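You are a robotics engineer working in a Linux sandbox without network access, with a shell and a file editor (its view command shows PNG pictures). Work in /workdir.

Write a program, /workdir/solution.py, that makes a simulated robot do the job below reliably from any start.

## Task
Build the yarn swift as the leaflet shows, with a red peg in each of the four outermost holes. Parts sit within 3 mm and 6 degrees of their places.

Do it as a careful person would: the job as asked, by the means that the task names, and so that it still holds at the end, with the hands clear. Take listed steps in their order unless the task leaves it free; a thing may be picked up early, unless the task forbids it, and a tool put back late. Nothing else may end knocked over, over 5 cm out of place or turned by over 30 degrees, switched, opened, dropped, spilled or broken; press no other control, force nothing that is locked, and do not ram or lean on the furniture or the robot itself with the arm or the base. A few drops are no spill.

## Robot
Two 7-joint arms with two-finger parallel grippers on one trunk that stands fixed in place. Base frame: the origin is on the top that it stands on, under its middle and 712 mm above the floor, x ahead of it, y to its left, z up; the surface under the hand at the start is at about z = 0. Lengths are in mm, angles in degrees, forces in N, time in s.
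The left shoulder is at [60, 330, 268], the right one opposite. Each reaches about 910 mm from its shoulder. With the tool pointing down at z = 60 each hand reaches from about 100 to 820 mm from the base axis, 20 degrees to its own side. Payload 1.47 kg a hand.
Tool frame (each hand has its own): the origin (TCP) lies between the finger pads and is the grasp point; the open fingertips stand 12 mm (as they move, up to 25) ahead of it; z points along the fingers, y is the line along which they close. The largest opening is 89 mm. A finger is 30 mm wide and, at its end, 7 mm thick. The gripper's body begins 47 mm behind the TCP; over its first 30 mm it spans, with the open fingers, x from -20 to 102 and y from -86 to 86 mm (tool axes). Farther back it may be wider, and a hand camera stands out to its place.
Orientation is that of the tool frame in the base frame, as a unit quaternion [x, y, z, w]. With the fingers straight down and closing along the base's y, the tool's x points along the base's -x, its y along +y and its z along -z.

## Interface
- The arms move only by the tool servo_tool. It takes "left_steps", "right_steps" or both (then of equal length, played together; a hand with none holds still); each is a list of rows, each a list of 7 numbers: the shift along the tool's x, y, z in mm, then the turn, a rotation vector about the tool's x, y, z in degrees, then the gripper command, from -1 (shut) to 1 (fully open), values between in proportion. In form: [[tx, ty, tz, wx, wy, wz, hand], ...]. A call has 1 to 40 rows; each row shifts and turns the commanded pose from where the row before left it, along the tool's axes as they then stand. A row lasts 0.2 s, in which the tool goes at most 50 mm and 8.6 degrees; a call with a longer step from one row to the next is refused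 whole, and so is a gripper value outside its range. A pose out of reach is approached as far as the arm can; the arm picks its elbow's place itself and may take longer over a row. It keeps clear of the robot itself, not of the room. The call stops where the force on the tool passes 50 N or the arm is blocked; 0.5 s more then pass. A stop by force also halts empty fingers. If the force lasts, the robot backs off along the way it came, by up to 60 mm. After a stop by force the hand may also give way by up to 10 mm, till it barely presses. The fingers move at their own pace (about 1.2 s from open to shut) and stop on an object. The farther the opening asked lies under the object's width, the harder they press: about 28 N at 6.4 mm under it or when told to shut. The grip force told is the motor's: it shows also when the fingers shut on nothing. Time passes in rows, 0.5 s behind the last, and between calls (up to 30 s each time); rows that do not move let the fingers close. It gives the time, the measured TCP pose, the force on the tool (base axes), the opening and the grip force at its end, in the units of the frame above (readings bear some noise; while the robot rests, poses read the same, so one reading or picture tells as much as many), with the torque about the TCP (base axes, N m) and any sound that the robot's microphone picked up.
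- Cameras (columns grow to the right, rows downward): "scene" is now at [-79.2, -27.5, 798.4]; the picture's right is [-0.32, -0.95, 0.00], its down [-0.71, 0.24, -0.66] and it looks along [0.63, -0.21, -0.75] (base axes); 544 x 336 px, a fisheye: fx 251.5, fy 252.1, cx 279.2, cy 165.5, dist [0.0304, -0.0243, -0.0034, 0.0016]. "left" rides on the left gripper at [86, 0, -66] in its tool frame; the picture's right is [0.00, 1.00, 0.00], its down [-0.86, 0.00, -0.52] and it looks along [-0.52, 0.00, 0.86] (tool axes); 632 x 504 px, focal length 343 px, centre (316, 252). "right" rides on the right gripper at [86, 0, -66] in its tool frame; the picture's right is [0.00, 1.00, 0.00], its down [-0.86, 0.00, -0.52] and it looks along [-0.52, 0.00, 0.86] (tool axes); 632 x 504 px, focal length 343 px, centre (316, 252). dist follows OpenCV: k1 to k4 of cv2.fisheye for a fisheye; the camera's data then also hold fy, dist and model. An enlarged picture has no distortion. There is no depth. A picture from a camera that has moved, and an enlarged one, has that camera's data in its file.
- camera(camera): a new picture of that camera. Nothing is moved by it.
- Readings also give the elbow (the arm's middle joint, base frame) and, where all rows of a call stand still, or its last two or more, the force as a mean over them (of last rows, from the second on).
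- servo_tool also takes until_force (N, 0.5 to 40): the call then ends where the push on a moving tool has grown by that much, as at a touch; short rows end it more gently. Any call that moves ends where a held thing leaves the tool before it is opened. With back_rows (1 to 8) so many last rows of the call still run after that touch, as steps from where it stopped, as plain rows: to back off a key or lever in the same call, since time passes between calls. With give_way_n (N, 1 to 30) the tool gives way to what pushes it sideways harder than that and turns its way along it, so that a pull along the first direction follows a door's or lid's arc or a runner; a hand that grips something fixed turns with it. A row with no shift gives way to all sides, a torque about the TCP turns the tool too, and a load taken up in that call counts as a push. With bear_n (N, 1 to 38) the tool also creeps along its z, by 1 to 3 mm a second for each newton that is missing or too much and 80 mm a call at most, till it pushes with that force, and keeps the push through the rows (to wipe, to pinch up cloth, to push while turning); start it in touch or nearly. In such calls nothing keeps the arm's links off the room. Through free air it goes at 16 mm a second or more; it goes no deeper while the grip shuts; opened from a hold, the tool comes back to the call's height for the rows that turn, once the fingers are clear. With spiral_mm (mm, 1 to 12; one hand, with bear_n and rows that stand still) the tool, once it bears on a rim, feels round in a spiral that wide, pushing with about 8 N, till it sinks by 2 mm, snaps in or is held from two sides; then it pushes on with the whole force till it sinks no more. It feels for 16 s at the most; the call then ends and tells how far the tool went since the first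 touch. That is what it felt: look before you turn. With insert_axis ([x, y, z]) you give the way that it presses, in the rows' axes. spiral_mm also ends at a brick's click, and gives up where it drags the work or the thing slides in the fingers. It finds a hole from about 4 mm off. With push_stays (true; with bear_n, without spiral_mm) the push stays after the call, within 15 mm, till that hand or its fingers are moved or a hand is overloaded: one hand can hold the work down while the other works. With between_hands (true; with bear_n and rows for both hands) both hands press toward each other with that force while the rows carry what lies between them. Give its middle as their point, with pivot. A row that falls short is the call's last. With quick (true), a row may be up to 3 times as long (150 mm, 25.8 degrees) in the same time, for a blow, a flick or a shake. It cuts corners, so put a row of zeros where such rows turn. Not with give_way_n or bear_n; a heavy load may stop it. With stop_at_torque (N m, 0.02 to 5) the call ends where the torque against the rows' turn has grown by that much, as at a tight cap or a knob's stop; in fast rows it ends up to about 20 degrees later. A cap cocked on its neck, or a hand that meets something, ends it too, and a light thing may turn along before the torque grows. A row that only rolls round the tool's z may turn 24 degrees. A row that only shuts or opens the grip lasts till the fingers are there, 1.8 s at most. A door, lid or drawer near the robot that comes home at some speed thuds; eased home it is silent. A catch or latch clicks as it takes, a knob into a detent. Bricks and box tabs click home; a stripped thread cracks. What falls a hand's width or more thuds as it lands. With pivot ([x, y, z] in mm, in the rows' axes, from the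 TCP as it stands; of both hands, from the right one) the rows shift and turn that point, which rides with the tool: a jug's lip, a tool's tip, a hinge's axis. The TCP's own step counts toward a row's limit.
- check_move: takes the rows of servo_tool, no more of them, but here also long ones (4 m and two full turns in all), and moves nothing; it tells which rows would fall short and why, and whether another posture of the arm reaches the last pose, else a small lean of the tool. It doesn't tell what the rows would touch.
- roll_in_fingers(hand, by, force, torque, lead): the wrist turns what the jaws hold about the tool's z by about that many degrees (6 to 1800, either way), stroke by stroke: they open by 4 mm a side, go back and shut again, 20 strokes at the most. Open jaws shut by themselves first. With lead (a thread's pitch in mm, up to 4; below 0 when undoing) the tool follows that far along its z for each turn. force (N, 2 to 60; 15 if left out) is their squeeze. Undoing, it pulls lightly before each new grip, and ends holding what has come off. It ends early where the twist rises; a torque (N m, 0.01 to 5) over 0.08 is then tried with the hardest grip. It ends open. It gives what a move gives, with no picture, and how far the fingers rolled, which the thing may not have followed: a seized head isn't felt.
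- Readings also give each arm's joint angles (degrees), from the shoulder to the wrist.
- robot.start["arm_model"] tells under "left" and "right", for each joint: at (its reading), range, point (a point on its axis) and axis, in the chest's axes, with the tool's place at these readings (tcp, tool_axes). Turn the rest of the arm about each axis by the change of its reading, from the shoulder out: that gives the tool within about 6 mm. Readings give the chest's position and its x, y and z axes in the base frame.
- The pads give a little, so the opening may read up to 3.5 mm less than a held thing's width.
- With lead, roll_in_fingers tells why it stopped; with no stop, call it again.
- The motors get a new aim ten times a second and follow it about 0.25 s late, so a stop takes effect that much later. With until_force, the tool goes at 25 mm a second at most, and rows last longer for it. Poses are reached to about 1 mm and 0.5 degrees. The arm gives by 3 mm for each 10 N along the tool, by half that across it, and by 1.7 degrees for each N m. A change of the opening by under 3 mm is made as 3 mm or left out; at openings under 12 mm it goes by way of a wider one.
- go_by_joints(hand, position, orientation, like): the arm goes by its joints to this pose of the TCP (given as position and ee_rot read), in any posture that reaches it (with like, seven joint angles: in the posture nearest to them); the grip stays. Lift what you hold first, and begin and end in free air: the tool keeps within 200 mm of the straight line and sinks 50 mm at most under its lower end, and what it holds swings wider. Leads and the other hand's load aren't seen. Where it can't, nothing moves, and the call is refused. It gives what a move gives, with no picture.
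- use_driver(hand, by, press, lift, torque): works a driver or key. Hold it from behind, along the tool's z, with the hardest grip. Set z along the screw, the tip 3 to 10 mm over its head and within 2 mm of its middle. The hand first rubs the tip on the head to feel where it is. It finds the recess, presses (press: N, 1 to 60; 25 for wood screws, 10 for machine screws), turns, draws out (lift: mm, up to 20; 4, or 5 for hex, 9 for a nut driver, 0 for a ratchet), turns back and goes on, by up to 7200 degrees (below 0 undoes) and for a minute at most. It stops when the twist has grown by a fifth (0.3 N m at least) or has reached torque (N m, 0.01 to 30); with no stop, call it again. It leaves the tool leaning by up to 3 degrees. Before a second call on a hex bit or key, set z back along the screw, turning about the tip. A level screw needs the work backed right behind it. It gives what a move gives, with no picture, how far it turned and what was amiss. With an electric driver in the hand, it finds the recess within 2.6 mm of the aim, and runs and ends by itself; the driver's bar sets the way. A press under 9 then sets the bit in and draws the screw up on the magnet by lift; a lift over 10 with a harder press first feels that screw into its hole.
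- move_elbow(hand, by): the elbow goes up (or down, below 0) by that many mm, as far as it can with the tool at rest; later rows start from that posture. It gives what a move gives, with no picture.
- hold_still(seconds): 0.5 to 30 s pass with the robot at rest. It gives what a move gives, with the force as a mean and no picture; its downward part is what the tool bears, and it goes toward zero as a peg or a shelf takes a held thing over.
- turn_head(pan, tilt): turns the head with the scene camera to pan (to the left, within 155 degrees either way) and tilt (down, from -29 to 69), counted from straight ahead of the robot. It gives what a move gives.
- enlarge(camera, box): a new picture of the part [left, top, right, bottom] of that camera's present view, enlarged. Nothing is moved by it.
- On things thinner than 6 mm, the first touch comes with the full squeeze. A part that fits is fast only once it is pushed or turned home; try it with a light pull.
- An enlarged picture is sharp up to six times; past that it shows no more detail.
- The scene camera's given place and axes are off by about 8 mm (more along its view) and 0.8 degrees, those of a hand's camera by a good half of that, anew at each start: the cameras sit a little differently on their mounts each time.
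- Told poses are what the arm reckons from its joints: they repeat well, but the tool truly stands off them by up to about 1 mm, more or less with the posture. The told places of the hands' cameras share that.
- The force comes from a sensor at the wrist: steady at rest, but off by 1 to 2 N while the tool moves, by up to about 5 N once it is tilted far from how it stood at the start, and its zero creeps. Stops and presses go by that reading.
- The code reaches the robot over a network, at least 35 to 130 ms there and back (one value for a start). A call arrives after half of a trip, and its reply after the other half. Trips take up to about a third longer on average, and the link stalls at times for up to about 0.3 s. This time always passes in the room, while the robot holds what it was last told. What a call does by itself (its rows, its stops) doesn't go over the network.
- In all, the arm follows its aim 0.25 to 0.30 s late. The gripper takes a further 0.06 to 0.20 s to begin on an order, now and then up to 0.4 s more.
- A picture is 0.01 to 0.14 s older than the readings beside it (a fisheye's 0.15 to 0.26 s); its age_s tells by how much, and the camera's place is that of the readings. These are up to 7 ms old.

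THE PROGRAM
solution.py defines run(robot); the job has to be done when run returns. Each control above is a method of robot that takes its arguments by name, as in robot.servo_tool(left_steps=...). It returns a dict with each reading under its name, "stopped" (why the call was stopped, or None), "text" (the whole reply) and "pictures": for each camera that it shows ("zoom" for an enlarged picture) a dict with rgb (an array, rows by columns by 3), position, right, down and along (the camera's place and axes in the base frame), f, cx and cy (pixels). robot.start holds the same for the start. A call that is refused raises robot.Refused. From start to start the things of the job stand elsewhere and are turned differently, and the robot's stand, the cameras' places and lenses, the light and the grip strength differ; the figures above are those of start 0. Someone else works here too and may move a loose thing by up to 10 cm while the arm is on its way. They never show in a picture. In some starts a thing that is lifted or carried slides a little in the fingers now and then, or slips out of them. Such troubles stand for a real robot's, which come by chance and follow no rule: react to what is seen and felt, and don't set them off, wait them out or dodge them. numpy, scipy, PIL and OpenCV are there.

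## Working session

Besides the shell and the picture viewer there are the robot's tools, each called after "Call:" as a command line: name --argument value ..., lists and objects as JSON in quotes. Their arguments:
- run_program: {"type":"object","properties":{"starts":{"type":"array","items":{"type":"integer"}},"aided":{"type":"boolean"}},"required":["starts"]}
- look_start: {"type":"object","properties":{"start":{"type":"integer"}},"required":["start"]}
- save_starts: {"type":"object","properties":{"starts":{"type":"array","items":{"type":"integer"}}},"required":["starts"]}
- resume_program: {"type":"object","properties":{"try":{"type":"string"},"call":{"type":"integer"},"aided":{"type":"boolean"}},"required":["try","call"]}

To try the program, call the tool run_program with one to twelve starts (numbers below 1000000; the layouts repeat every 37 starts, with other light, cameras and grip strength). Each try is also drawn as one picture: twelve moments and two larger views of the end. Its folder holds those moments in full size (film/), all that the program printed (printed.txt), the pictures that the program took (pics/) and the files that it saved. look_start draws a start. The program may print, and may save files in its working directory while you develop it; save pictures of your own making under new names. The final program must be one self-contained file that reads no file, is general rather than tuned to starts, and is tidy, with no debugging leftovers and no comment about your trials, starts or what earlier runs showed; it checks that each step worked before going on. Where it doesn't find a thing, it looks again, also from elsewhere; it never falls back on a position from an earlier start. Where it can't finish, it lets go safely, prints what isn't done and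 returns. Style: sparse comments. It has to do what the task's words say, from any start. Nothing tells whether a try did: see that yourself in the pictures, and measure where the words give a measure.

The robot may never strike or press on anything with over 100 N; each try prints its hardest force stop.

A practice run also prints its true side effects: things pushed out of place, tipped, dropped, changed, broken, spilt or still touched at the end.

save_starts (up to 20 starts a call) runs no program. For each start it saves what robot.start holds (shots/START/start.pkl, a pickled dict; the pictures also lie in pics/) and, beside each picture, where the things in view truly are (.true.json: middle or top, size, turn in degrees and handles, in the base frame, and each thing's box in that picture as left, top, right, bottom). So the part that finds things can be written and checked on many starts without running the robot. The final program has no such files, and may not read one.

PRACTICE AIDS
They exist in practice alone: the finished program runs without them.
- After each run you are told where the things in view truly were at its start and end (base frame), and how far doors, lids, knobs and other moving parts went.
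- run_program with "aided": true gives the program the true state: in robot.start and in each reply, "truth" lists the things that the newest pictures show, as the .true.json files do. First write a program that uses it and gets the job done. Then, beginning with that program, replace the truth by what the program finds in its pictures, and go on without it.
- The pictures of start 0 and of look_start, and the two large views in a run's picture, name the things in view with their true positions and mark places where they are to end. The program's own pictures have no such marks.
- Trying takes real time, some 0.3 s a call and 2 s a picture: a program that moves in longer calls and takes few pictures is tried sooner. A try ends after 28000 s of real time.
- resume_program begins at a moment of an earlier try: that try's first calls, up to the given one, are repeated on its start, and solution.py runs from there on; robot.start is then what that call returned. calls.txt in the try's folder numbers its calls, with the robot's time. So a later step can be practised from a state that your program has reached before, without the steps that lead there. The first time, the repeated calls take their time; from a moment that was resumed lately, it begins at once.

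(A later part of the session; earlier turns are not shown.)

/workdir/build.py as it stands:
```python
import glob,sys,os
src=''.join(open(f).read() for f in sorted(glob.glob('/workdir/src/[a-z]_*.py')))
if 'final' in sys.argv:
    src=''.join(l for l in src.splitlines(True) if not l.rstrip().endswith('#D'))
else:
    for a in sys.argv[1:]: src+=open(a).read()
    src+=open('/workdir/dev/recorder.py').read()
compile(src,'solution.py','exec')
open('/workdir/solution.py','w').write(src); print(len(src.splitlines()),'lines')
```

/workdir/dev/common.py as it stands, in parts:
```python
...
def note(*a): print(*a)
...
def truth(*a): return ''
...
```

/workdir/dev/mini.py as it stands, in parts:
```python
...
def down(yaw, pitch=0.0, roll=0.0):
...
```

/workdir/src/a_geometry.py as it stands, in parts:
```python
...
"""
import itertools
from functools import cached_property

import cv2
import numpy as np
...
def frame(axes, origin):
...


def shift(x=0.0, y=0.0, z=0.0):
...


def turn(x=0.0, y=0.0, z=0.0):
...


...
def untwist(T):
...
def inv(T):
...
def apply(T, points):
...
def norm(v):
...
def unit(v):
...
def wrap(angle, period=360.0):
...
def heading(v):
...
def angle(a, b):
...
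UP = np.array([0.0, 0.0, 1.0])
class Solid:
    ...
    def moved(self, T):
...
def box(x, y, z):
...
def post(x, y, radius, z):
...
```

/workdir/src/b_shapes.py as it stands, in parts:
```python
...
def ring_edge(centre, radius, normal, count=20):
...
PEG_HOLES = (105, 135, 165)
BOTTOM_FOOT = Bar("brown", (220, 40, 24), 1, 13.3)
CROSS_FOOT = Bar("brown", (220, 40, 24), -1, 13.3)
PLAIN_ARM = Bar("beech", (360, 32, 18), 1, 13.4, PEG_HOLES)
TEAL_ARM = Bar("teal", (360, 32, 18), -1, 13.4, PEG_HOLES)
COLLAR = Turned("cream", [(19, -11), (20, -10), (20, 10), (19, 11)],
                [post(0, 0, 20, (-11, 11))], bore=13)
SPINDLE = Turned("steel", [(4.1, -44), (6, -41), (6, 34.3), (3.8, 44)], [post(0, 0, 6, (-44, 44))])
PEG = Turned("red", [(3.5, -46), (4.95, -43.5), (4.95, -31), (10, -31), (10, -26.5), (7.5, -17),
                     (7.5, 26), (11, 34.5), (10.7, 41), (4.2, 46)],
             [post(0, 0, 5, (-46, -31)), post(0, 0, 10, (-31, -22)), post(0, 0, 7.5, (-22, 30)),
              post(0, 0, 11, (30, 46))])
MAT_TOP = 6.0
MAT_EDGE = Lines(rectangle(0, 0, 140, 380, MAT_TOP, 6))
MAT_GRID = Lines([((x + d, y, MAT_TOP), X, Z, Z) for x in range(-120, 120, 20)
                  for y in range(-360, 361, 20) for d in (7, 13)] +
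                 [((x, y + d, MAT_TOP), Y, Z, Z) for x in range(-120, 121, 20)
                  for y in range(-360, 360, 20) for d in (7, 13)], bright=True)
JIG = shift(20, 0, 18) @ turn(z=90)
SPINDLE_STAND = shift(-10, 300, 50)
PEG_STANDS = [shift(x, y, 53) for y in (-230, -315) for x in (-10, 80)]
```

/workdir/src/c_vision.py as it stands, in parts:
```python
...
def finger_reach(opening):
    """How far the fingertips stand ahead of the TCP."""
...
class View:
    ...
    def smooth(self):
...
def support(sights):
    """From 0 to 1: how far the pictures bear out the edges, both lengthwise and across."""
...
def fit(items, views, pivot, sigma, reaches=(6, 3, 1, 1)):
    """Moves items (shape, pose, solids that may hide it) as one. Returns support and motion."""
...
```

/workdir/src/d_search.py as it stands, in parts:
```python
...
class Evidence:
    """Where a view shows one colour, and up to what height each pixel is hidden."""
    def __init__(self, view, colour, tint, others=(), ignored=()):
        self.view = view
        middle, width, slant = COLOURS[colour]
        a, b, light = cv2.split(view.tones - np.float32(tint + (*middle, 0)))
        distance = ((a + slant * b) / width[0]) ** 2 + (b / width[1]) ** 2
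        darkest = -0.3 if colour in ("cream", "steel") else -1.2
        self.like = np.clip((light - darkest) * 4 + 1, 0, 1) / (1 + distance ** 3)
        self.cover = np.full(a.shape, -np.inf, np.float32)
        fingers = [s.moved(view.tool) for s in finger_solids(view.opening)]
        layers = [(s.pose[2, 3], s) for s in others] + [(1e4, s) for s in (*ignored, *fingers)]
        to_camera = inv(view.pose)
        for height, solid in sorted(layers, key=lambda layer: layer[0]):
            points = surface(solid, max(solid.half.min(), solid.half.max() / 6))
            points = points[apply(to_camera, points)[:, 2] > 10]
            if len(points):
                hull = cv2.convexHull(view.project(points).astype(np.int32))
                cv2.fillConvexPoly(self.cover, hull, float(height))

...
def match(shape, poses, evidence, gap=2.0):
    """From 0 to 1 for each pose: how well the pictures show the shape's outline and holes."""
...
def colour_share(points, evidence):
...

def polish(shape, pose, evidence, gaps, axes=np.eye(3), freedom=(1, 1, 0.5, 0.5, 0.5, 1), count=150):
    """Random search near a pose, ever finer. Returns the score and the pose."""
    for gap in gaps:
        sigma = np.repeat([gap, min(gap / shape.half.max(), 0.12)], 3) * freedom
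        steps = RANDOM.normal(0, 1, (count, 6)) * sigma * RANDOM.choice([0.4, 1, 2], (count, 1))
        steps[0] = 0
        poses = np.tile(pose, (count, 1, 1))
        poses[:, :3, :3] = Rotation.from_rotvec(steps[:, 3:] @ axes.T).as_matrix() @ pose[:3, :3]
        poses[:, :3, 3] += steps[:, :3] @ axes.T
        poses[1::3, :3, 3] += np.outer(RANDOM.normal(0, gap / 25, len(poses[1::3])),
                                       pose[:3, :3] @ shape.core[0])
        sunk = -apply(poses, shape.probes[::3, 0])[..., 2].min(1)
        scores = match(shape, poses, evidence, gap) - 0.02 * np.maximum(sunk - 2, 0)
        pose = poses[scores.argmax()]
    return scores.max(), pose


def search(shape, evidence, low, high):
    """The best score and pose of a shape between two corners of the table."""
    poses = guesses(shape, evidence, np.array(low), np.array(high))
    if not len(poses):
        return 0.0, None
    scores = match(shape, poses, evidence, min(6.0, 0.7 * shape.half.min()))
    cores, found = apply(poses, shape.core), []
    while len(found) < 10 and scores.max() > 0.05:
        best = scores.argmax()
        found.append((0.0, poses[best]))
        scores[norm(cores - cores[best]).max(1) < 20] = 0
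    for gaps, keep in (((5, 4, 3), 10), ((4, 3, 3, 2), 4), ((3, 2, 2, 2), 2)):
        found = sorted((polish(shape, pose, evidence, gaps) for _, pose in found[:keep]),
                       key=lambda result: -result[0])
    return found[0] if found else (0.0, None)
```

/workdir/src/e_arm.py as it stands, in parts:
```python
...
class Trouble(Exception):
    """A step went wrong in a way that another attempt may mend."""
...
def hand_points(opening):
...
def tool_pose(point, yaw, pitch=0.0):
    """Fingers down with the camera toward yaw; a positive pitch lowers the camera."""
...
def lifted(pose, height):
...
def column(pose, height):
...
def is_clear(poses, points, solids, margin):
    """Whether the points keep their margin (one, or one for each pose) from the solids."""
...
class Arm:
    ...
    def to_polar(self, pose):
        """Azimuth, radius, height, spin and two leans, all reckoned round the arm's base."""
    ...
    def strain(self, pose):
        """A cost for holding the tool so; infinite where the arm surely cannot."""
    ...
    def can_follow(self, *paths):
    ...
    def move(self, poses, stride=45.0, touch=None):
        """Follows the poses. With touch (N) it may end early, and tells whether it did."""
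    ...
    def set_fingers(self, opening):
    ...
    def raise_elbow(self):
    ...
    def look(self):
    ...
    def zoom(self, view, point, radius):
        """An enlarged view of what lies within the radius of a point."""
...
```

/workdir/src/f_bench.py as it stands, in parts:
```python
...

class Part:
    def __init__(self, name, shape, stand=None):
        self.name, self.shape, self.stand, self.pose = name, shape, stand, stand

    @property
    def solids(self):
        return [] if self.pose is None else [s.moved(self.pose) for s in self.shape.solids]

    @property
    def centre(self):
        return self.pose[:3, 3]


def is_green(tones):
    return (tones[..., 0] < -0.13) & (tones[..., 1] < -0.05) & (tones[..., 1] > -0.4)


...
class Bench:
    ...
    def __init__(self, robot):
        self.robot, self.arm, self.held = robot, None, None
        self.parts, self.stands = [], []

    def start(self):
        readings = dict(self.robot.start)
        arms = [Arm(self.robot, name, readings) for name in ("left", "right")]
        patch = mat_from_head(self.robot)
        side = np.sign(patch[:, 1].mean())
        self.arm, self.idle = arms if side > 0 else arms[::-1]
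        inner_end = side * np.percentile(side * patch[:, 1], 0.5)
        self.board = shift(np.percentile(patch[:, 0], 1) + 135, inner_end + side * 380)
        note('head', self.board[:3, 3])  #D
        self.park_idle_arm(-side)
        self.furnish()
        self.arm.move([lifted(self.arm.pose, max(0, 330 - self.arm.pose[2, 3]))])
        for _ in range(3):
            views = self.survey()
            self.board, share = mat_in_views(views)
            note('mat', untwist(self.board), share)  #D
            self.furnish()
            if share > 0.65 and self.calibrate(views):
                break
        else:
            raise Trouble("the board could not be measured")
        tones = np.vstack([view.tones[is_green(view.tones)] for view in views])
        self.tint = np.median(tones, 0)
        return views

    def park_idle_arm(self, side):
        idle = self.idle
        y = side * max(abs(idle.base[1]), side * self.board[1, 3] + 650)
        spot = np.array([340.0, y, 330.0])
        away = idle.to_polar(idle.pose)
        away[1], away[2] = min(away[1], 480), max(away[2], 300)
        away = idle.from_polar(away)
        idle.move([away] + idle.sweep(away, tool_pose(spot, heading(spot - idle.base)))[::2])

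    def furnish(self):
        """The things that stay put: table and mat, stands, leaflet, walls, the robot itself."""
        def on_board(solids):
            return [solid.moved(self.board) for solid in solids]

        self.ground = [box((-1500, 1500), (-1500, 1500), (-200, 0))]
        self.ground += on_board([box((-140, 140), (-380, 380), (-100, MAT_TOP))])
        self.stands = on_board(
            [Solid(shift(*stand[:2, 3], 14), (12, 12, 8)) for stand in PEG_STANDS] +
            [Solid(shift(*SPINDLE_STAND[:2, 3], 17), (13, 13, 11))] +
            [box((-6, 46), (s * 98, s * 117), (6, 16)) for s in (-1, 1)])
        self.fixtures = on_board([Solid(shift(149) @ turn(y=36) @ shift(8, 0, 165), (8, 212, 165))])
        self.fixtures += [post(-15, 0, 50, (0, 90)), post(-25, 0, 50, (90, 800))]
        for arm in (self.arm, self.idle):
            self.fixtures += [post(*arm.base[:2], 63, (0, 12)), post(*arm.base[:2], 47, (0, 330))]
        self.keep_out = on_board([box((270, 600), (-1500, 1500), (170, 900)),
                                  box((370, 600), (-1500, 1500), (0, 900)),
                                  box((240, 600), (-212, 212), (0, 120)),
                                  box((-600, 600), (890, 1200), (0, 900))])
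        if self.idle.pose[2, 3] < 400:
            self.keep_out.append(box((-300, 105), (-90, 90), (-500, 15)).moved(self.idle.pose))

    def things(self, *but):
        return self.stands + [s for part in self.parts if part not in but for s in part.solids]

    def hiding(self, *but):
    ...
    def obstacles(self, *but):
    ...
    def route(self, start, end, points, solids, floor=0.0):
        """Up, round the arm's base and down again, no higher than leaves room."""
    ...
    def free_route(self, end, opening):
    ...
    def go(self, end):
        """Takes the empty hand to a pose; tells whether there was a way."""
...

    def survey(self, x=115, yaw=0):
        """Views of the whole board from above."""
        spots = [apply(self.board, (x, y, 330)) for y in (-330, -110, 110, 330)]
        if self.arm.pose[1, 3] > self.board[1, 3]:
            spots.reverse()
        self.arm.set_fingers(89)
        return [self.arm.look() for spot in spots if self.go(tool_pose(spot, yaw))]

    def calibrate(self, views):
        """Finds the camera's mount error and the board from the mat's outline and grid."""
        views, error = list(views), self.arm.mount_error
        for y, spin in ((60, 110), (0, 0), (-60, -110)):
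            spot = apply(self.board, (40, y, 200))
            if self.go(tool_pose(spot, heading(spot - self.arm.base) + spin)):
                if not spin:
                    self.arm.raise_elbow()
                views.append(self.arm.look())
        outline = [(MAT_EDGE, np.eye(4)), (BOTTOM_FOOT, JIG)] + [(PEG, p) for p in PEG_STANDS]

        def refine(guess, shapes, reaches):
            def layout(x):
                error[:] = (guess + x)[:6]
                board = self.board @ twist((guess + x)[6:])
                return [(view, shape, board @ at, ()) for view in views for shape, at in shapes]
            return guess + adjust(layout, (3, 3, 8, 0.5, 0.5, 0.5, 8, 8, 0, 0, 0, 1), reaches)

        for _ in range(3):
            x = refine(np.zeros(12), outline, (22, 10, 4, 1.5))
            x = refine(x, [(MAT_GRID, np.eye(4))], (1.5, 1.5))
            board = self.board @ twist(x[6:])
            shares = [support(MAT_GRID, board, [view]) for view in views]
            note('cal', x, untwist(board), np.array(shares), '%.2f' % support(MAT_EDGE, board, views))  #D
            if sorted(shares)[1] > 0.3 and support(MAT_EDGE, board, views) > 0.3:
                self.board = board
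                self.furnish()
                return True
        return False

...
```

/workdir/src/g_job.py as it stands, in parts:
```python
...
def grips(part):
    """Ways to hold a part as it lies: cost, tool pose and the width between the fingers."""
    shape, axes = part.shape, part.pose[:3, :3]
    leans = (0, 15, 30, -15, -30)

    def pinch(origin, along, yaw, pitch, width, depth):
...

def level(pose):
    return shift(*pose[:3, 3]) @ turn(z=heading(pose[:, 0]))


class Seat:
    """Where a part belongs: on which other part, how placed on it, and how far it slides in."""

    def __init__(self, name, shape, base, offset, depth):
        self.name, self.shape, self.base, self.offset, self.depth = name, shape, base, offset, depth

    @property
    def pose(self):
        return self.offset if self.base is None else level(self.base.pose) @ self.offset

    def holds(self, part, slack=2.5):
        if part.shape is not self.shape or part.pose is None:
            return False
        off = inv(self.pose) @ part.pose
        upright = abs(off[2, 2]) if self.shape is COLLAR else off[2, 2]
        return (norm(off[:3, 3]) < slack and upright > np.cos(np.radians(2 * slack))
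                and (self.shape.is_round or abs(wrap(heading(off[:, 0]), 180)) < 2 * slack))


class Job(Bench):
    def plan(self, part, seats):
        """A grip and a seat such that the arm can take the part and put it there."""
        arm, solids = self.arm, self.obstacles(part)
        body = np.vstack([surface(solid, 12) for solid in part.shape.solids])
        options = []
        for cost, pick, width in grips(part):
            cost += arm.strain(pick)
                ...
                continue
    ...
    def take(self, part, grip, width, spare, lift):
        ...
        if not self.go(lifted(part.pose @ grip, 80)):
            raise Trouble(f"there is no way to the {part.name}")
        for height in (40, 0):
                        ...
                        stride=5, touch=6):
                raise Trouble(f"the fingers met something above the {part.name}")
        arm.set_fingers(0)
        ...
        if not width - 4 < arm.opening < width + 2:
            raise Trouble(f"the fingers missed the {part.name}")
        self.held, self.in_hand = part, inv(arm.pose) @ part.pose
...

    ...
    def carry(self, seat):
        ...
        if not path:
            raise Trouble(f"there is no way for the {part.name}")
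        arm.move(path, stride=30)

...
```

```bash
cd /workdir && python - <<'E'
p='src/d_search.py'; s=open(p).read()
s=s.replace('''        distance = ((a + slant * b) / width[0]) ** 2 + (b / width[1]) ** 2
''','''        burnt = view.smooth > 248
        a, b = a * ~(burnt[..., 0] & (a < 0)), b * ~(burnt[..., 1] & (b > 0))
        distance = ((a + slant * b) / width[0]) ** 2 + (b / width[1]) ** 2
        if colour not in ("cream", "steel", "beech"):
            distance[burnt[..., 0] & (view.smooth[..., 1] > 200)] = 9
''')
i=s.index('def search(shape')
s=s[:i]+'''def search(shape, evidence, low, high):
    """The likeliest poses of a shape between two corners of the table."""
    poses = guesses(shape, evidence, low, high)
    if not len(poses):
        return []
    scores = match(shape, poses, evidence, min(6.0, 0.7 * shape.half.min()))
    marks, found = apply(poses, shape.core), []
    while len(found) < 12 and scores.max() > 0.05:
        best = scores.argmax()
        found.append((0.0, poses[best]))
        same_way_up = np.abs(poses[:, 2, 2] - poses[best, 2, 2]) < 0.5
        scores[same_way_up & (norm(marks - marks[best]).max(1) < 20)] = 0
    for gaps, keep in (((5, 4, 3), 12), ((4, 3, 3, 2), 6), ((3, 2, 2, 2), 4)):
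        found = sorted((polish(shape, pose, evidence, gaps) for _, pose in found[:keep]),
                       key=lambda result: -result[0])
    return [pose for score, pose in found if score > 0.2]


def search_by_top(shape, evidence, low, high):
    """Upright poses of a mirror-bright pin, of which only the top has a colour of its own."""
    x, y = np.meshgrid(*(np.arange(a, b, 2.5) for a, b in zip(low, high)))
    ring = np.array([edge[0] for edge in ring_edge(0 * Z, 9, Z, 8)])
    found = []
    for ground in (0, MAT_TOP, MAT_TOP + 18, MAT_TOP + 24):
        tops = np.c_[x.ravel(), y.ravel(), np.full(x.size, ground + 2 * shape.half[2])]
        tops = tops[colour_share(tops[:, None], evidence) > 0.6]
        if len(tops):
            around = colour_share(tops[:, None] + ring, evidence)
            best = np.argmax(colour_share(tops[:, None], evidence) - around)
            found.append(shift(*tops[best] - shape.half[2] * Z))
    return found
'''
s=s.replace('''def polish(shape, pose, evidence, gaps, axes=np.eye(3), freedom=(1, 1, 0.5, 0.5, 0.5, 1), count=150):''','''def polish(shape, pose, evidence, gaps, count=150):''')
s=s.replace("* freedom\n","* (1, 1, 0.5, 0.5, 0.5, 1)\n").replace("steps[:, 3:] @ axes.T","steps[:, 3:]").replace("steps[:, :3] @ axes.T","steps[:, :3]")
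open(p,'w').write(s)

p='src/f_bench.py'; s=open(p).read()
s=s.replace('''    def __init__(self, name, shape, stand=None):
        self.name, self.shape, self.stand, self.pose = name, shape, stand, stand
''','''    def __init__(self, name, shape, pose=None):
        self.name, self.shape, self.pose = name, shape, pose
''')
s=s.replace('''def is_green(tones):''','''def level(pose):
    return shift(*pose[:3, 3]) @ turn(z=heading(pose[:, 0]))


class Seat:
    """A place for a part: on which other part, how placed on that, and how far it slides in."""

    def __init__(self, shape, base, offset, depth):
        self.shape, self.base, self.offset, self.depth = shape, base, offset, depth

    @property
    def pose(self):
        if self.base is None:
            return self.offset
        return None if self.base.pose is None else level(self.base.pose) @ self.offset

    def is_near(self, part, across=8.0, along=100.0, tilt=20.0):
        if part.shape is not self.shape or part.pose is None or self.pose is None:
            return False
        off = inv(self.pose if self.base is None else self.base.pose @ self.offset) @ part.pose
        upright = abs(off[2, 2]) if self.shape is COLLAR else off[2, 2]
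        return norm(off[:2, 3]) < across and abs(off[2, 3]) < along \\
            and upright > np.cos(np.radians(tilt))

    def holds(self, part):
        return self.is_near(part, 4.0, 2.5, 5.0) and (self.shape.is_round or abs(
            wrap(heading(part.pose[:, 0]) - heading(self.pose[:, 0]), 180)) < 10)


def is_green(tones):''',1)
s=s.replace("        self.parts, self.stands = [], []\n","        self.parts, self.stack, self.holes = [], [], []\n")
s=s.replace("np.percentile(patch[:, 0], 1) + 135","np.percentile(patch[:, 0], 99) - 138")
s=s.replace('''        self.tint = np.median(tones, 0)
        return views
''','''        self.tint = np.median(tones, 0)
        self.list_parts()
        self.take_stock(views)

    def list_parts(self):
        self.foot = foot = Part("bottom foot", BOTTOM_FOOT, self.board @ JIG)
        self.spindle = Part("spindle", SPINDLE, self.board @ SPINDLE_STAND)
        plain, teal = Part("plain arm", PLAIN_ARM), Part("teal arm", TEAL_ARM)
        self.parts = [foot, Part("cross foot", CROSS_FOOT), self.spindle, Part("collar", COLLAR),
                      plain, teal] + [Part("peg", PEG, self.board @ at) for at in PEG_STANDS]
        self.stack = [Seat(CROSS_FOOT, foot, turn(z=90), 24),
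                      Seat(SPINDLE, foot, shift(z=36), 20),
                      Seat(COLLAR, foot, shift(z=23), 68),
                      Seat(PLAIN_ARM, foot, shift(z=43) @ turn(z=45), 46),
                      Seat(TEAL_ARM, plain, turn(z=90), 46)]
        self.holes = [Seat(PEG, bar, shift(side * PEG_HOLES[-1], 0, 40), 15)
                      for bar in (plain, teal) for side in (-1, 1)]
''')
s=s.replace('''        self.stands = on_board(
''','''        self.stands = [Seat(PEG, None, self.board @ at, 15) for at in PEG_STANDS]
        self.stands.append(Seat(SPINDLE, None, self.board @ SPINDLE_STAND, 22))
        self.blocks = on_board(
''')
s=s.replace("return self.stands + [s for part","return self.blocks + [s for part")
s=s.replace('''        self.fixtures += [post(-15, 0, 50, (0, 90)), post(-25, 0, 50, (90, 800))]
        for arm in (self.arm, self.idle):
            self.fixtures += [post(*arm.base[:2], 63, (0, 12)), post(*arm.base[:2], 47, (0, 330))]
''','''        self.fixtures += [post(-15, 0, 50, (0, 90)), post(-25, 0, 50, (90, 800))]
''')
s=s.replace('''        if self.idle.pose[2, 3] < 400:
''','''        self.keep_out.append(post(-10, 0, 61, (0, 95)))
        for x, y, _ in (self.arm.base, self.idle.base):
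            self.fixtures += [post(x, y, 63, (0, 12)), post(x, y, 47, (0, 330))]
            self.keep_out += [post(x, y, 69, (0, 330)), post(x, y, 95, (215, 330)),
                              box((x - 100, x + 80), (y - 35, y + 35), (34, 90))]
        if self.idle.pose[2, 3] < 400:
''')
i=s.index('            shares = [support(MAT_GRID'); 
s=s[:i]+'''            shares = [support([(view, MAT_GRID, board, ())]) for view in views]
            rim = support([(view, MAT_EDGE, board, ()) for view in views])
            note('cal', x, untwist(board), np.array(shares), '%.2f' % rim)  #D
            if sorted(shares)[1] > 0.3 and rim > 0.3:
                self.board = board
                self.furnish()
                return True
        return False

    def follow_board(self, views):
        """The board lies loose: if it was pushed, all that is on it is looked for further on."""
        board, others = self.board, self.hiding()
        for shape, reaches in ((MAT_EDGE, (20, 8, 3, 1)), (MAT_GRID, (1.5, 1.5))):
            share, motion = fit([(shape, board, others)], views, board, (6, 6, 0, 0, 0, 1), reaches)
            board = motion @ board
        note('board', '%.2f' % share, moved(self.board, board))  #D
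        if share > 0.35:
            for part in self.parts:
                if part.pose is not None:
                    part.pose = board @ inv(self.board) @ part.pose
            self.board = board
            self.furnish()

    def locate(self, part, guesses, views, sigma=None, pivot=None):
        """Takes the pose near the guesses that the views bear out best; tells if there is one."""
        shape, others = part.shape, self.hiding(part)
        sigma = sigma or ((3, 3, 1.5, 1.5, 1.5, 0) if shape.is_round else (3, 3, 1.5, 0.7, 1, 2))
        best, found = ENOUGH, None
        for guess in guesses:
            share, motion = fit([(shape, guess, others)], views,
                                guess if pivot is None else pivot, sigma)
            if len(guesses) < 3 or share > 0.4: note('locate', part.name, [v.id for v in views], '%.2f' % share, moved(guess, motion @ guess), truth(part, motion @ guess))  #D
            if share > best:
                best, found = share, motion @ guess
        if found is not None:
            part.pose = found
        return found is not None

    def track(self, part, views):
        return part.pose is not None and self.locate(part, [part.pose], views)

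    def find(self, part, views):
        """Searches the views for a part: first where it belongs, then however it may lie."""
        shape = part.shape
        seats = [seat for seat in self.stack + self.holes + self.stands
                 if seat.shape is shape and seat.pose is not None
                 and not any(map(seat.is_near, self.parts))]
        if self.locate(part, [seat.pose for seat in seats], views):
            return True
        twins = [solid for other in self.parts if other.shape.colour == shape.colour
                 for solid in other.solids]
        evidence = [Evidence(view, shape.colour, self.tint, self.things(), self.fixtures + twins)
                    for view in views]
        corners = np.array([(-60, -650), (600, 650)]) + (0, self.board[1, 3])
        guesses = search(shape, evidence, *corners)
        if shape is not COLLAR:
            guesses += [guess @ turn(x=180) for guess in guesses]
        if shape is SPINDLE:
            guesses += search_by_top(shape, evidence, *corners)
        note('find', part.name, len(guesses))  #D
        return self.locate(part, guesses, views, (3, 3, 2, 3, 3, 0 if shape.is_round else 2))

    def is_filled(self, seat):
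        return any(seat.holds(part) for part in self.parts if part is not self.held)

    def steps_done(self):
        return max((n for n, seat in enumerate(self.stack, 1) if self.is_filled(seat)), default=0)

    def built_parts(self):
        pegs = [part for part in self.parts
                if part is not self.held and any(hole.holds(part) for hole in self.holes)]
        return self.parts[:self.steps_done() + 1] + pegs

    def loose_parts(self):
        built = self.built_parts()
        return [part for part in self.parts if part not in built]

    def take_stock(self, views):
        """Measures all parts anew. Those built in under the arms may be hidden, but can't leave."""
        self.follow_board(views)
        done = self.steps_done()
        captive = self.parts[:min(done + 1, 4)] if done else []
        lost = [part for part in self.parts if not self.track(part, views) and part not in captive]
        for part in lost:
            part.pose = None
        for part in lost:
            self.find(part, views)
'''
s=s.replace('''class Part:
''','''ENOUGH = 0.55  # of a shape's edges borne out, for it to count as seen


class Part:
''',1)
open(p,'w').write(s)
E
cat > src/g_handle.py <<'E'


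# ---------------------------------------------------------------- handling

HOVER = 25
FINGER_ROOM = ((24, 8), (12, 6), (12, 3), (7, 1.5))  # spare opening and margin, the best first

Plan = namedtuple("Plan", "grip width spare way_out seat")


def is_upright(pose):
    return abs(pose[2, 2]) > 0.7


def grips(part):
    """Ways to hold a part as it lies: cost, tool pose and the width between the fingers."""
    shape, axes = part.shape, part.pose[:3, :3]
    leans = (0, 15, 30, -15, -30)

    def pinch(origin, along, yaw, pitch, width, depth):
        corner = np.clip(pitch / 3, -15, 15)
        rise = (15 - abs(corner)) * abs(np.sin(np.radians(pitch)))
        return (origin @ tool_pose((along, 0, rise - depth), yaw, pitch)
                @ shift(-corner, 0, -finger_reach(width)))

    if shape.is_round and is_upright(part.pose):
        origin = part.pose @ turn(x=0 if axes[2, 2] > 0 else 180)
        width = 2 * shape.half[0]
        for yaw, pitch in itertools.product(range(0, 360, 15), leans):
            if shape is COLLAR:
                yield abs(pitch) / 8, pinch(origin, 0, yaw, pitch, width, 7), width
            else:
                yield abs(pitch) / 8, origin @ tool_pose((0, 0, 33), yaw, pitch), width
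        return
    if shape.is_round:
        along, across = axes[:, 2], unit(np.cross(UP, axes[:, 2]))
        width, height = 15 if shape is PEG else 2 * shape.half[0], shape.half[0]
        spots = {PEG: (12, 2), SPINDLE: (20, 0, -25), COLLAR: (0,)}[shape]
        leans, gaps = (-50, -30, 0, 20), (1.5,)
    else:
        k = 1 if abs(axes[2, 1]) < abs(axes[2, 2]) else 2
        along, across = axes[:, 0], axes[:, k] * np.sign(np.cross(axes[:, 0], axes[:, k])[2])
        width, height = 2 * shape.half[k], shape.half[3 - k]
        spots = [side * (shape.half[1] + d) for d in (23, 40, 60) for side in (-1, 1)]
        gaps = (2.5, 6)
    origin = frame(np.column_stack([along, across, np.cross(along, across)]), part.centre)
    for spot, yaw, pitch, gap in itertools.product(spots, (0, 180), leans, gaps):
        yield (abs(pitch) / 6 + abs(abs(spot) - abs(spots[0])) / 8 + gap / 2,
               pinch(origin, spot, yaw, pitch, width, height - gap), width)


def alike(shape):
    """The turns after which a shape looks the same."""
    flips = (0, 180) if shape is COLLAR else (0,)
    return [turn(z=spin) @ turn(x=flip)
            for spin in range(0, 360, 15 if shape.is_round else 180) for flip in flips]


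class Handler(Bench):
    """Takes parts and puts them into seats."""

    def load(self, part, grip, width):
        return np.vstack([hand_points(width), apply(inv(grip), part.shape.body)])

    def puts(self, grip, seats):
        """For a grip: cost and seat of each way round in which the part can be put down."""
        for rank, seat in enumerate(seats):
            pose = seat.pose
            for symmetry in alike(seat.shape):
                put = pose @ symmetry @ grip
                if angle(put[:3, 2], -UP) < (33 if seat.base else 75) and abs(put[2, 1]) < 0.15:
                    cost = rank / 2 + self.arm.strain(put) + 20 * abs(put[2, 1])
                    if np.isfinite(cost):
                        yield cost, Seat(seat.shape, seat.base, seat.offset @ symmetry, seat.depth)

    def has_room(self, part, seat, grip, width):
        return is_clear(column(seat.pose @ grip, seat.depth + HOVER), hand_points(width + 12),
                        self.obstacles(part) + self.ground, 0.5)

    def way_out(self, part, pick, width):
        """Shifts that free a part: upward, and aside first if anything is over it."""
        body, load = part.shape.body, self.load(part, inv(part.pose) @ pick, width)
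        things, fixed = self.things(part), self.fixtures + self.keep_out
        rise = 25 + next((z for z in range(5, 120, 5)
                          if is_clear([lifted(part.pose, z)], body, things + self.ground, 2)), 5)
        if any(seat.is_near(part) for seat in self.stack + self.holes + self.stands):
            return [shift(z=rise)]
        up = column(lifted(pick, 10), 150)
        if is_clear(up, load, fixed, 5) and is_clear(up, load, things, -1.5):
            return [shift(z=rise)]
        for distance, direction in itertools.product((15, 30, 60, 100), range(0, 360, 30)):
            aside = apply(turn(z=direction), (distance, 0, 0))
            slide = [shift(*aside * t + 4 * UP) @ pick for t in np.linspace(0.3, 1, 6)]
            if (np.isfinite(self.arm.strain(slide[-1])) and is_clear(slide, load, things + fixed, 1)
                    and is_clear(column(slide[-1], 150), load, things + fixed, 7)):
                return [shift(z=4), shift(*aside + 4 * UP), shift(*aside + rise * UP)]
        return None

    def plan(self, part, seats):
        """A grip and a seat such that the arm can take the part and put it there."""
        arm, solids = self.arm, self.obstacles(part)
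        picks, options = [], []
        for cost, pick, width in grips(part):
            cost += arm.strain(pick)
            if not np.isfinite(cost) or not is_clear([pick], hand_points(width), self.ground, 0):
                continue
            for cramp, (spare, margin) in enumerate(FINGER_ROOM):
                if is_clear(column(pick, 80), hand_points(width + spare), solids, margin):
                    grip, spin = inv(part.pose) @ pick, arm.to_polar(pick)[3]
                    for put_cost, seat in self.puts(grip, seats):
                        spinning = abs(arm.to_polar(seat.pose @ grip)[3] - spin) / 150
                        options.append((cost + 1.5 * cramp + put_cost + spinning, len(picks), seat))
                    picks.append((pick, grip, width, spare))
                    break
        failures = np.zeros(len(picks))
        for total, n, seat in sorted(options, key=lambda option: option[0]):
            pick, grip, width, spare = picks[n]
            if failures[n] >= 4 or not self.has_room(part, seat, grip, width):
                continue
            way_out = self.way_out(part, pick, width)
            approach = way_out and self.free_route(lifted(pick, 80), width + spare)
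            carry = approach and self.route(way_out[-1] @ pick,
                                            lifted(seat.pose @ grip, seat.depth + HOVER),
                                            self.load(part, grip, width), solids)
            if carry and arm.can_follow(approach, [pick], carry, [seat.pose @ grip]):
                note('plan', part.name, '%.1f' % total, failures.sum(), spare, way_out[-1][:3, 3], arm.to_polar(pick), arm.to_polar(seat.pose @ grip), 'z %.0f' % carry[0][2, 3])  #D
                return Plan(grip, width, spare, way_out, seat)
            failures[n] += 1 if approach and arm.can_follow(approach, [pick]) else 4
            if np.count_nonzero(failures) > 20:
                break
        note('no plan', part.name, len(picks), len(options), failures.sum())  #D
        return None

    def take(self, part, plan):
        arm, views = self.arm, []
        arm.set_fingers(plan.width + plan.spare)
        if not self.go(lifted(part.pose @ plan.grip, 80)):
            raise Trouble(f"there is no way to the {part.name}")
        planned = part.pose
        for height in (40, 0):
            views.append(arm.look())
            guesses = [part.pose]
            if part.shape is SPINDLE and not is_upright(part.pose):
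                views.append(arm.zoom(views[-1], part.centre, 55))
                guesses.append(part.pose @ turn(x=180))
            if not (self.locate(part, guesses, views) and planned[:, 2] @ part.pose[:, 2] > 0
                    and support([(views[-1], part.shape, part.pose, self.hiding(part))]) > 0.45):
                raise Trouble(f"the {part.name} doesn't lie as it was seen")
            pick = lifted(part.pose @ plan.grip, height)
            if arm.move([lifted(pick, 38), pick], stride=5, touch=6) \
                    and arm.pose[2, 3] > part.pose[2] @ plan.grip[:, 3] + 3:
                raise Trouble(f"the fingers met something above the {part.name}")
        arm.set_fingers(0)
        note('shut', arm.opening, plan.width, moved(part.pose @ plan.grip, arm.pose))  #D
        if not plan.width - 4 < arm.opening < plan.width + 5:
            raise Trouble(f"the fingers missed the {part.name}")
        self.held, self.width, self.in_hand = part, arm.opening, inv(arm.pose) @ part.pose
        self.in_hand[1, 3] = 0
        arm.move([step @ arm.pose for step in plan.way_out], stride=10)
        self.measure_held([arm.look()])

    def is_holding(self):
        return self.held is not None and self.arm.opening > self.width - 8

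    def measure_held(self, views):
        """Sees how the part sits in the fingers, in which it may have slid or swung."""
        part, tool = self.held, self.arm.pose
        if not self.is_holding():
            raise Trouble(f"the {part.name} slipped out of the fingers")
        pads = tool @ shift(z=finger_reach(self.width) - 10)
        play = 1.5 if part.shape.is_round else 0.4
        sigma = (3, 0.5, 3, play, 4, play)
        part.pose = tool @ self.in_hand
        slid = [shift(z=-drop) @ pads @ turn(y=swing) @ inv(pads) @ part.pose
                for drop in (0, 8, 16) for swing in range(-30, 31, 6)]
        if not any(self.locate(part, guesses, views, sigma, pads) for guesses in ([part.pose], slid)):
            raise Trouble(f"the {part.name} can't be made out in the fingers")
        self.in_hand = inv(tool) @ part.pose

    def measure_swift(self, views):
        """Measures what is built so far: all of it, then the arms, which turn and rock."""
        built = self.built_parts()
        for group, movers, sigma in ((built[:2], built, (1, 1, 0.5, 0, 0, 0.3)),
                                     (built[4:], built[4:], (1.5, 1.5, 0.3, 1, 1, 1.5))):
            if group:
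                items = [(part.shape, part.pose, self.hiding(part)) for part in group]
                share, motion = fit(items, views, shift(*group[0].centre), sigma)
                note('swift', group[0].name, '%.2f' % share, moved(group[0].pose, motion @ group[0].pose), truth(group[0], motion @ group[0].pose))  #D
                for part in movers if share > ENOUGH else ():
                    part.pose = motion @ part.pose
        return share > ENOUGH

    def close_look(self, seat, point):
        """Measures the held part and its seat in the same pictures; tells if the seat was seen."""
        view = self.arm.look()
        views = [view, self.arm.zoom(view, point, 55)]
        self.measure_held(views)
        return seat.base is None or self.measure_swift(views)

    def carry(self, seat):
        part, grip = self.held, inv(self.in_hand)
        path = self.route(self.arm.pose, lifted(seat.pose @ grip, seat.depth + HOVER),
                          self.load(part, grip, self.width), self.obstacles(part))
        if not path or not self.arm.can_follow(path, [seat.pose @ grip]):
            return False
        self.arm.move(path, stride=30)
        return True

    def align(self, seat):
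        """Brings the held part to just above the mouth of its seat."""
        part, arm = self.held, self.arm
        bottom = -Z * part.shape.half[2]
        for attempt in range(6):
            if not self.close_look(seat, apply(seat.pose, bottom) + UP * (seat.depth + 15)):
                raise Trouble("the swift isn't as it was seen")
            goal = lifted(seat.pose, seat.depth + 3)
            if seat.base and part.shape in (COLLAR, PLAIN_ARM, TEAL_ARM):
                goal[:2, 3] = apply(self.spindle.pose, Z * SPINDLE.half[2])[:2]
            error = apply(goal, bottom) - apply(part.pose, bottom)
            askew = norm(untwist(goal @ inv(part.pose))[3:])
            note('align', error, '%.1f' % askew)  #D
            if norm(error[:2]) < 0.5 + 0.1 * attempt and abs(error[2]) < 1.5 and askew < 1.2:
                return
            if not self.has_room(part, seat, inv(self.in_hand), self.width - 6):
                raise Trouble(f"the {part.name} sits too far askew in the fingers")
            target = goal @ inv(self.in_hand)
            arm.move([lifted(target, max(6, -error[2])), target], stride=4)

    def lower(self, seat):
        """Lowers the held part until it rests; tells whether it went into its seat."""
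        part, arm = self.held, self.arm
        goal = lifted(self.true_place(seat), -1.5) if part.shape is not PEG else lifted(
            part.pose, seat.pose[2, 3] - part.centre[2] + 0.5)
        end = shift(*goal[:3, 3] - part.centre) @ arm.pose
        for _ in range(3):
            height = arm.pose[2, 3]
            touched = arm.move([end], stride=2, touch=5)
            if not touched or arm.pose[2, 3] < end[2, 3] + 3 or arm.pose[2, 3] > height - 1:
                break
        seen = self.close_look(seat, seat.pose[:3, 3] - UP * part.shape.half[2] / 2)
        note('lowered', touched, arm.pose[:3, 3] - end[:3, 3], untwist(inv(seat.pose) @ part.pose))  #D
        return seen and seat.is_near(part, 4, 5)

    def true_place(self, seat):
        """A seat's pose if the spindle stands straight and the arms lie as in the leaflet."""
        if seat.base is None:
            return seat.pose
        hub = level(self.foot.pose)
        base = inv(hub) @ seat.base.pose
        return hub @ shift(z=base[2, 3]) @ turn(z=45 * round(heading(base[:, 0]) / 45)) @ seat.offset

    def straighten(self, seat):
        """Draws the seated part, and with it the spindle and the arms, to its true place."""
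        part, arm = self.held, self.arm
        for _ in range(3):
            error = (self.true_place(seat)[:3, 3] - part.centre) * (1, 1, 0)
            target = shift(*error) @ arm.pose
            note('straighten', error)  #D
            if norm(error) < 1 or not is_clear([target], hand_points(self.width + 12),
                                               self.fixtures + self.keep_out, 1):
                return
            arm.move([target], stride=2, touch=4)
            if norm(error) > 4:
                hub = shift(*seat.base.centre)
                swing = [heading(apply(inv(hub), p)) for p in (part.centre, part.centre + error)]
                for other in self.built_parts()[4:]:
                    other.pose = hub @ turn(z=swing[1] - swing[0]) @ inv(hub) @ other.pose
            self.close_look(seat, part.centre + error)

    def release(self):
        part, self.held = self.held, None
        self.arm.set_fingers(self.arm.opening + 12)
        self.arm.move([lifted(self.arm.pose, 60)], stride=15)
        return part

    def insert(self, seat):
        """Puts the part that hovers over its seat into it, and sees that it stays there."""
        part, arm = self.held, self.arm
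        for _ in range(3):
            self.align(seat)
            above = lifted(arm.pose, 8)
            if self.lower(seat):
                break
            arm.move([above], stride=6)
        else:
            raise Trouble(f"the {part.name} doesn't go in")
        if seat.base and part.shape is not CROSS_FOOT:
            self.straighten(seat)
        self.release()
        view = arm.look()
        views = [view, arm.zoom(view, part.centre, 60)]
        if seat.base:
            self.measure_swift(views)
        if not self.locate(part, [seat.pose], views):
            part.pose = None
            raise Trouble(f"the {part.name} isn't where it was put")
        if seat.base and part.shape in (COLLAR, PLAIN_ARM):
            self.track(self.spindle, views)

    def transfer(self, part, seats):
        """Moves a part into one of the seats; tells whether there was a way to try."""
        plan = self.plan(part, seats)
        if plan:
            self.take(part, plan)
            if not self.carry(plan.seat):
                raise Trouble(f"there is no way for the {part.name}")
            self.insert(plan.seat)
            self.arm.raise_elbow()
        return plan is not None
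E
cat > src/h_job.py <<'E'


# ---------------------------------------------------------------- the job

class Job(Handler):
    def open_seats(self):
        """The seats that are to be filled next; of the holes, the farthest from the pegs first."""
        done, pegs = self.steps_done(), self.stands[0].pose[:3, 3]
        return self.stack[done:done + 1] or sorted(
            (hole for hole in self.holes if not self.is_filled(hole)),
            key=lambda hole: -norm(hole.pose[:3, 3] - pegs))

    def room_for(self, seat):
        """The space that has to be free for a seat; for a bar, down to the mat."""
        pose = seat.pose if seat.base is self.foot or self.steps_done() > 3 else (
            self.stack[3].pose @ seat.offset)
        l, w, h = seat.shape.half
        return box((-l, l), (-w, w), (-h + 8 if seat.shape.is_round else -60, 100)).moved(pose)

    def free_spots(self, part):
        """Seats on the mat where a part can lie out of the way, the best first."""
        shape = part.shape
        rest, height = shape.rests[-1 if shape in (PEG, SPINDLE) else 0]
        poses = np.array([self.board @ shift(x, y, MAT_TOP + height) @ turn(z=yaw) @ rest
                          for x in range(-110, 111, 20) for y in range(-350, 351, 25)
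                          for yaw in {COLLAR: (0,), PEG: range(0, 360, 45), SPINDLE:
                                      range(0, 360, 45)}.get(shape, range(0, 180, 15))])
        points = apply(poses, shape.body[::len(shape.body) // 50 | 1])
        taken = self.obstacles(part) + [self.room_for(seat) for seat in self.stack]
        room = np.min([solid.distance(points).min(1) for solid in taken], 0)
        scores = (np.minimum(room, 70 if shape.is_round else 25)
                  - norm(poses[:, :3, 3] - part.centre) / 20
                  - np.maximum(0, 240 - norm(poses[:, :3, 3] - self.arm.base)) / 2)
        scores[room < 10] = -np.inf
        for _ in range(24):
            best = scores.argmax()
            if np.isfinite(scores[best]):
                yield Seat(shape, None, poses[best], 0)
                scores[norm(points - points[best]).max(1) < 30] = -np.inf

    def could_move(self, part, pose, seats):
        now, part.pose = part.pose, pose
        plan = self.plan(part, seats)
        part.pose = now
        return plan is not None

    def set_aside(self, part, onward=None):
        """Lays a part on a free spot, from which it can be taken to one of the onward seats."""
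        note('set aside', part.name)  #D
        return any((not onward or self.could_move(part, spot.pose, onward))
                   and self.transfer(part, [spot]) for spot in self.free_spots(part))

    def clear_round(self, solids, margin, but):
        """Sets aside a loose part that lies within the margin of the solids, if there is one."""
        return any(self.set_aside(other) for other in self.loose_parts()
                   if other is not but and other.pose is not None
                   and not any(seat.is_near(other) for seat in self.stands + self.holes)
                   and not is_clear([other.pose], other.shape.body, solids, margin))

    def free_stands(self, part):
        return [stand for stand in self.stands if stand.shape is part.shape
                and not any(stand.is_near(other) for other in self.parts if other is not self.held)]

    def hunt(self, part):
        """Looks for a part from other sides, and beyond the ends of the board."""
        for x, spin, span in ((115, None, 600), (-10, 75, 450), (-10, -75, 450), (115, None, 250)):
            self.take_stock(self.survey(x, spin, span))
            if part.pose is not None:
                return True
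        return False

    def fill(self, seats):
        """Does one thing toward filling one of the seats; tells whether there was any to do."""
        def urgency(part):
            return (part.pose is None, not any(seat.is_near(part) for seat in seats),
                    any(stand.is_near(part) for stand in self.stands))

        for part in sorted((p for p in self.loose_parts() if p.shape is seats[0].shape), key=urgency):
            note('=====', part.name)  #D
            if part.pose is None:
                return self.hunt(part)
            stands = self.free_stands(part)
            if (self.clear_round([self.room_for(seats[0])], 8, part)
                    or self.transfer(part, seats)
                    or self.transfer(part, stands)
                    or self.clear_round(part.solids, 45, part)
                    or self.set_aside(part, stands or seats)
                    or self.clear_round([self.room_for(seats[0])], 45, part)):
                return True
        return False

    def set_down(self):
        """Puts the held part back in a stand or on a free spot."""
        part, grip = self.held, inv(self.in_hand)
        seats = self.free_stands(part) + list(self.free_spots(part))
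        for _, seat in sorted(self.puts(grip, seats), key=lambda put: put[0])[:60]:
            if self.has_room(part, seat, grip, self.width) and self.carry(seat):
                return self.insert(seat)

    def free_hand(self):
        """Lets go of whatever is held, gently, and takes the hand up."""
        arm = self.arm
        with suppress(Trouble):
            if self.is_holding():
                self.set_down()
        with suppress(Trouble):
            if self.is_holding():
                arm.move([lifted(arm.pose, 25 - arm.pose[2, 3])], stride=4, touch=3)
        self.held = None
        if arm.grip_command == -1:
            arm.set_fingers(arm.opening + 12)
        for _ in range(2):
            with suppress(Trouble):
                arm.move([lifted(arm.pose, max(0, 220 - arm.pose[2, 3]))], stride=20)
                arm.raise_elbow()
                return

    def build(self):
        """Works until a fresh look shows all seats filled, or nothing more can be tried."""
        fresh = True
        for _ in range(45):
            seats = self.open_seats()
            try:
                if seats and self.fill(seats):
                    fresh = False
                    continue
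                if fresh:
                    return
            except Trouble as trouble:
                print(f"Looking again: {trouble}")
                note('TROUBLE', trouble)  #D
            self.free_hand()
            with suppress(Trouble):
                self.take_stock(self.survey())
                fresh = True

    def undone(self):
        return [part.name for part in self.loose_parts()] if self.parts else ["all parts"]
E
cat > src/z_run.py <<'E'


def run(robot):
    job = Job(robot)
    try:
        job.start()
        job.build()
    except (Trouble, robot.Refused) as trouble:
        print(f"Stopped: {trouble}")
        if job.parts:
            job.free_hand()
    missing = job.undone()
    print(f"Not in place: {', '.join(missing)}." if missing else "The yarn swift is built.")
E
rm src/g_job.py
python - <<'E'
p='/workdir/src/a_geometry.py'; s=open(p).read()
s=s.replace("import itertools\n","import itertools\nfrom collections import namedtuple\nfrom contextlib import suppress\n")
open(p,'w').write(s)
p='/workdir/src/f_bench.py'; s=open(p).read()
i=s.index('    def survey('); k=s.index('    def calibrate(')
s=s[:i]+'''    def survey(self, x=115, spin=None, span=330):
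        """Views from above along the board; with a spin, from the side."""
        spots = [apply(self.board, (x, y, 330)) for y in np.linspace(-span, span, 3 + span // 200)]
        if self.arm.pose[1, 3] > self.board[1, 3]:
            spots.reverse()
        self.arm.set_fingers(89)
        views = [self.arm.look() for spot in spots
                 if self.go(tool_pose(spot, heading(spot - self.arm.base) + spin if spin else 0))]
        if not views:
            raise Trouble("the hand can't get to where it sees the board")
        return views

'''+s[k:]
open(p,'w').write(s)
E
python build.py
```

```text
1659 lines
```

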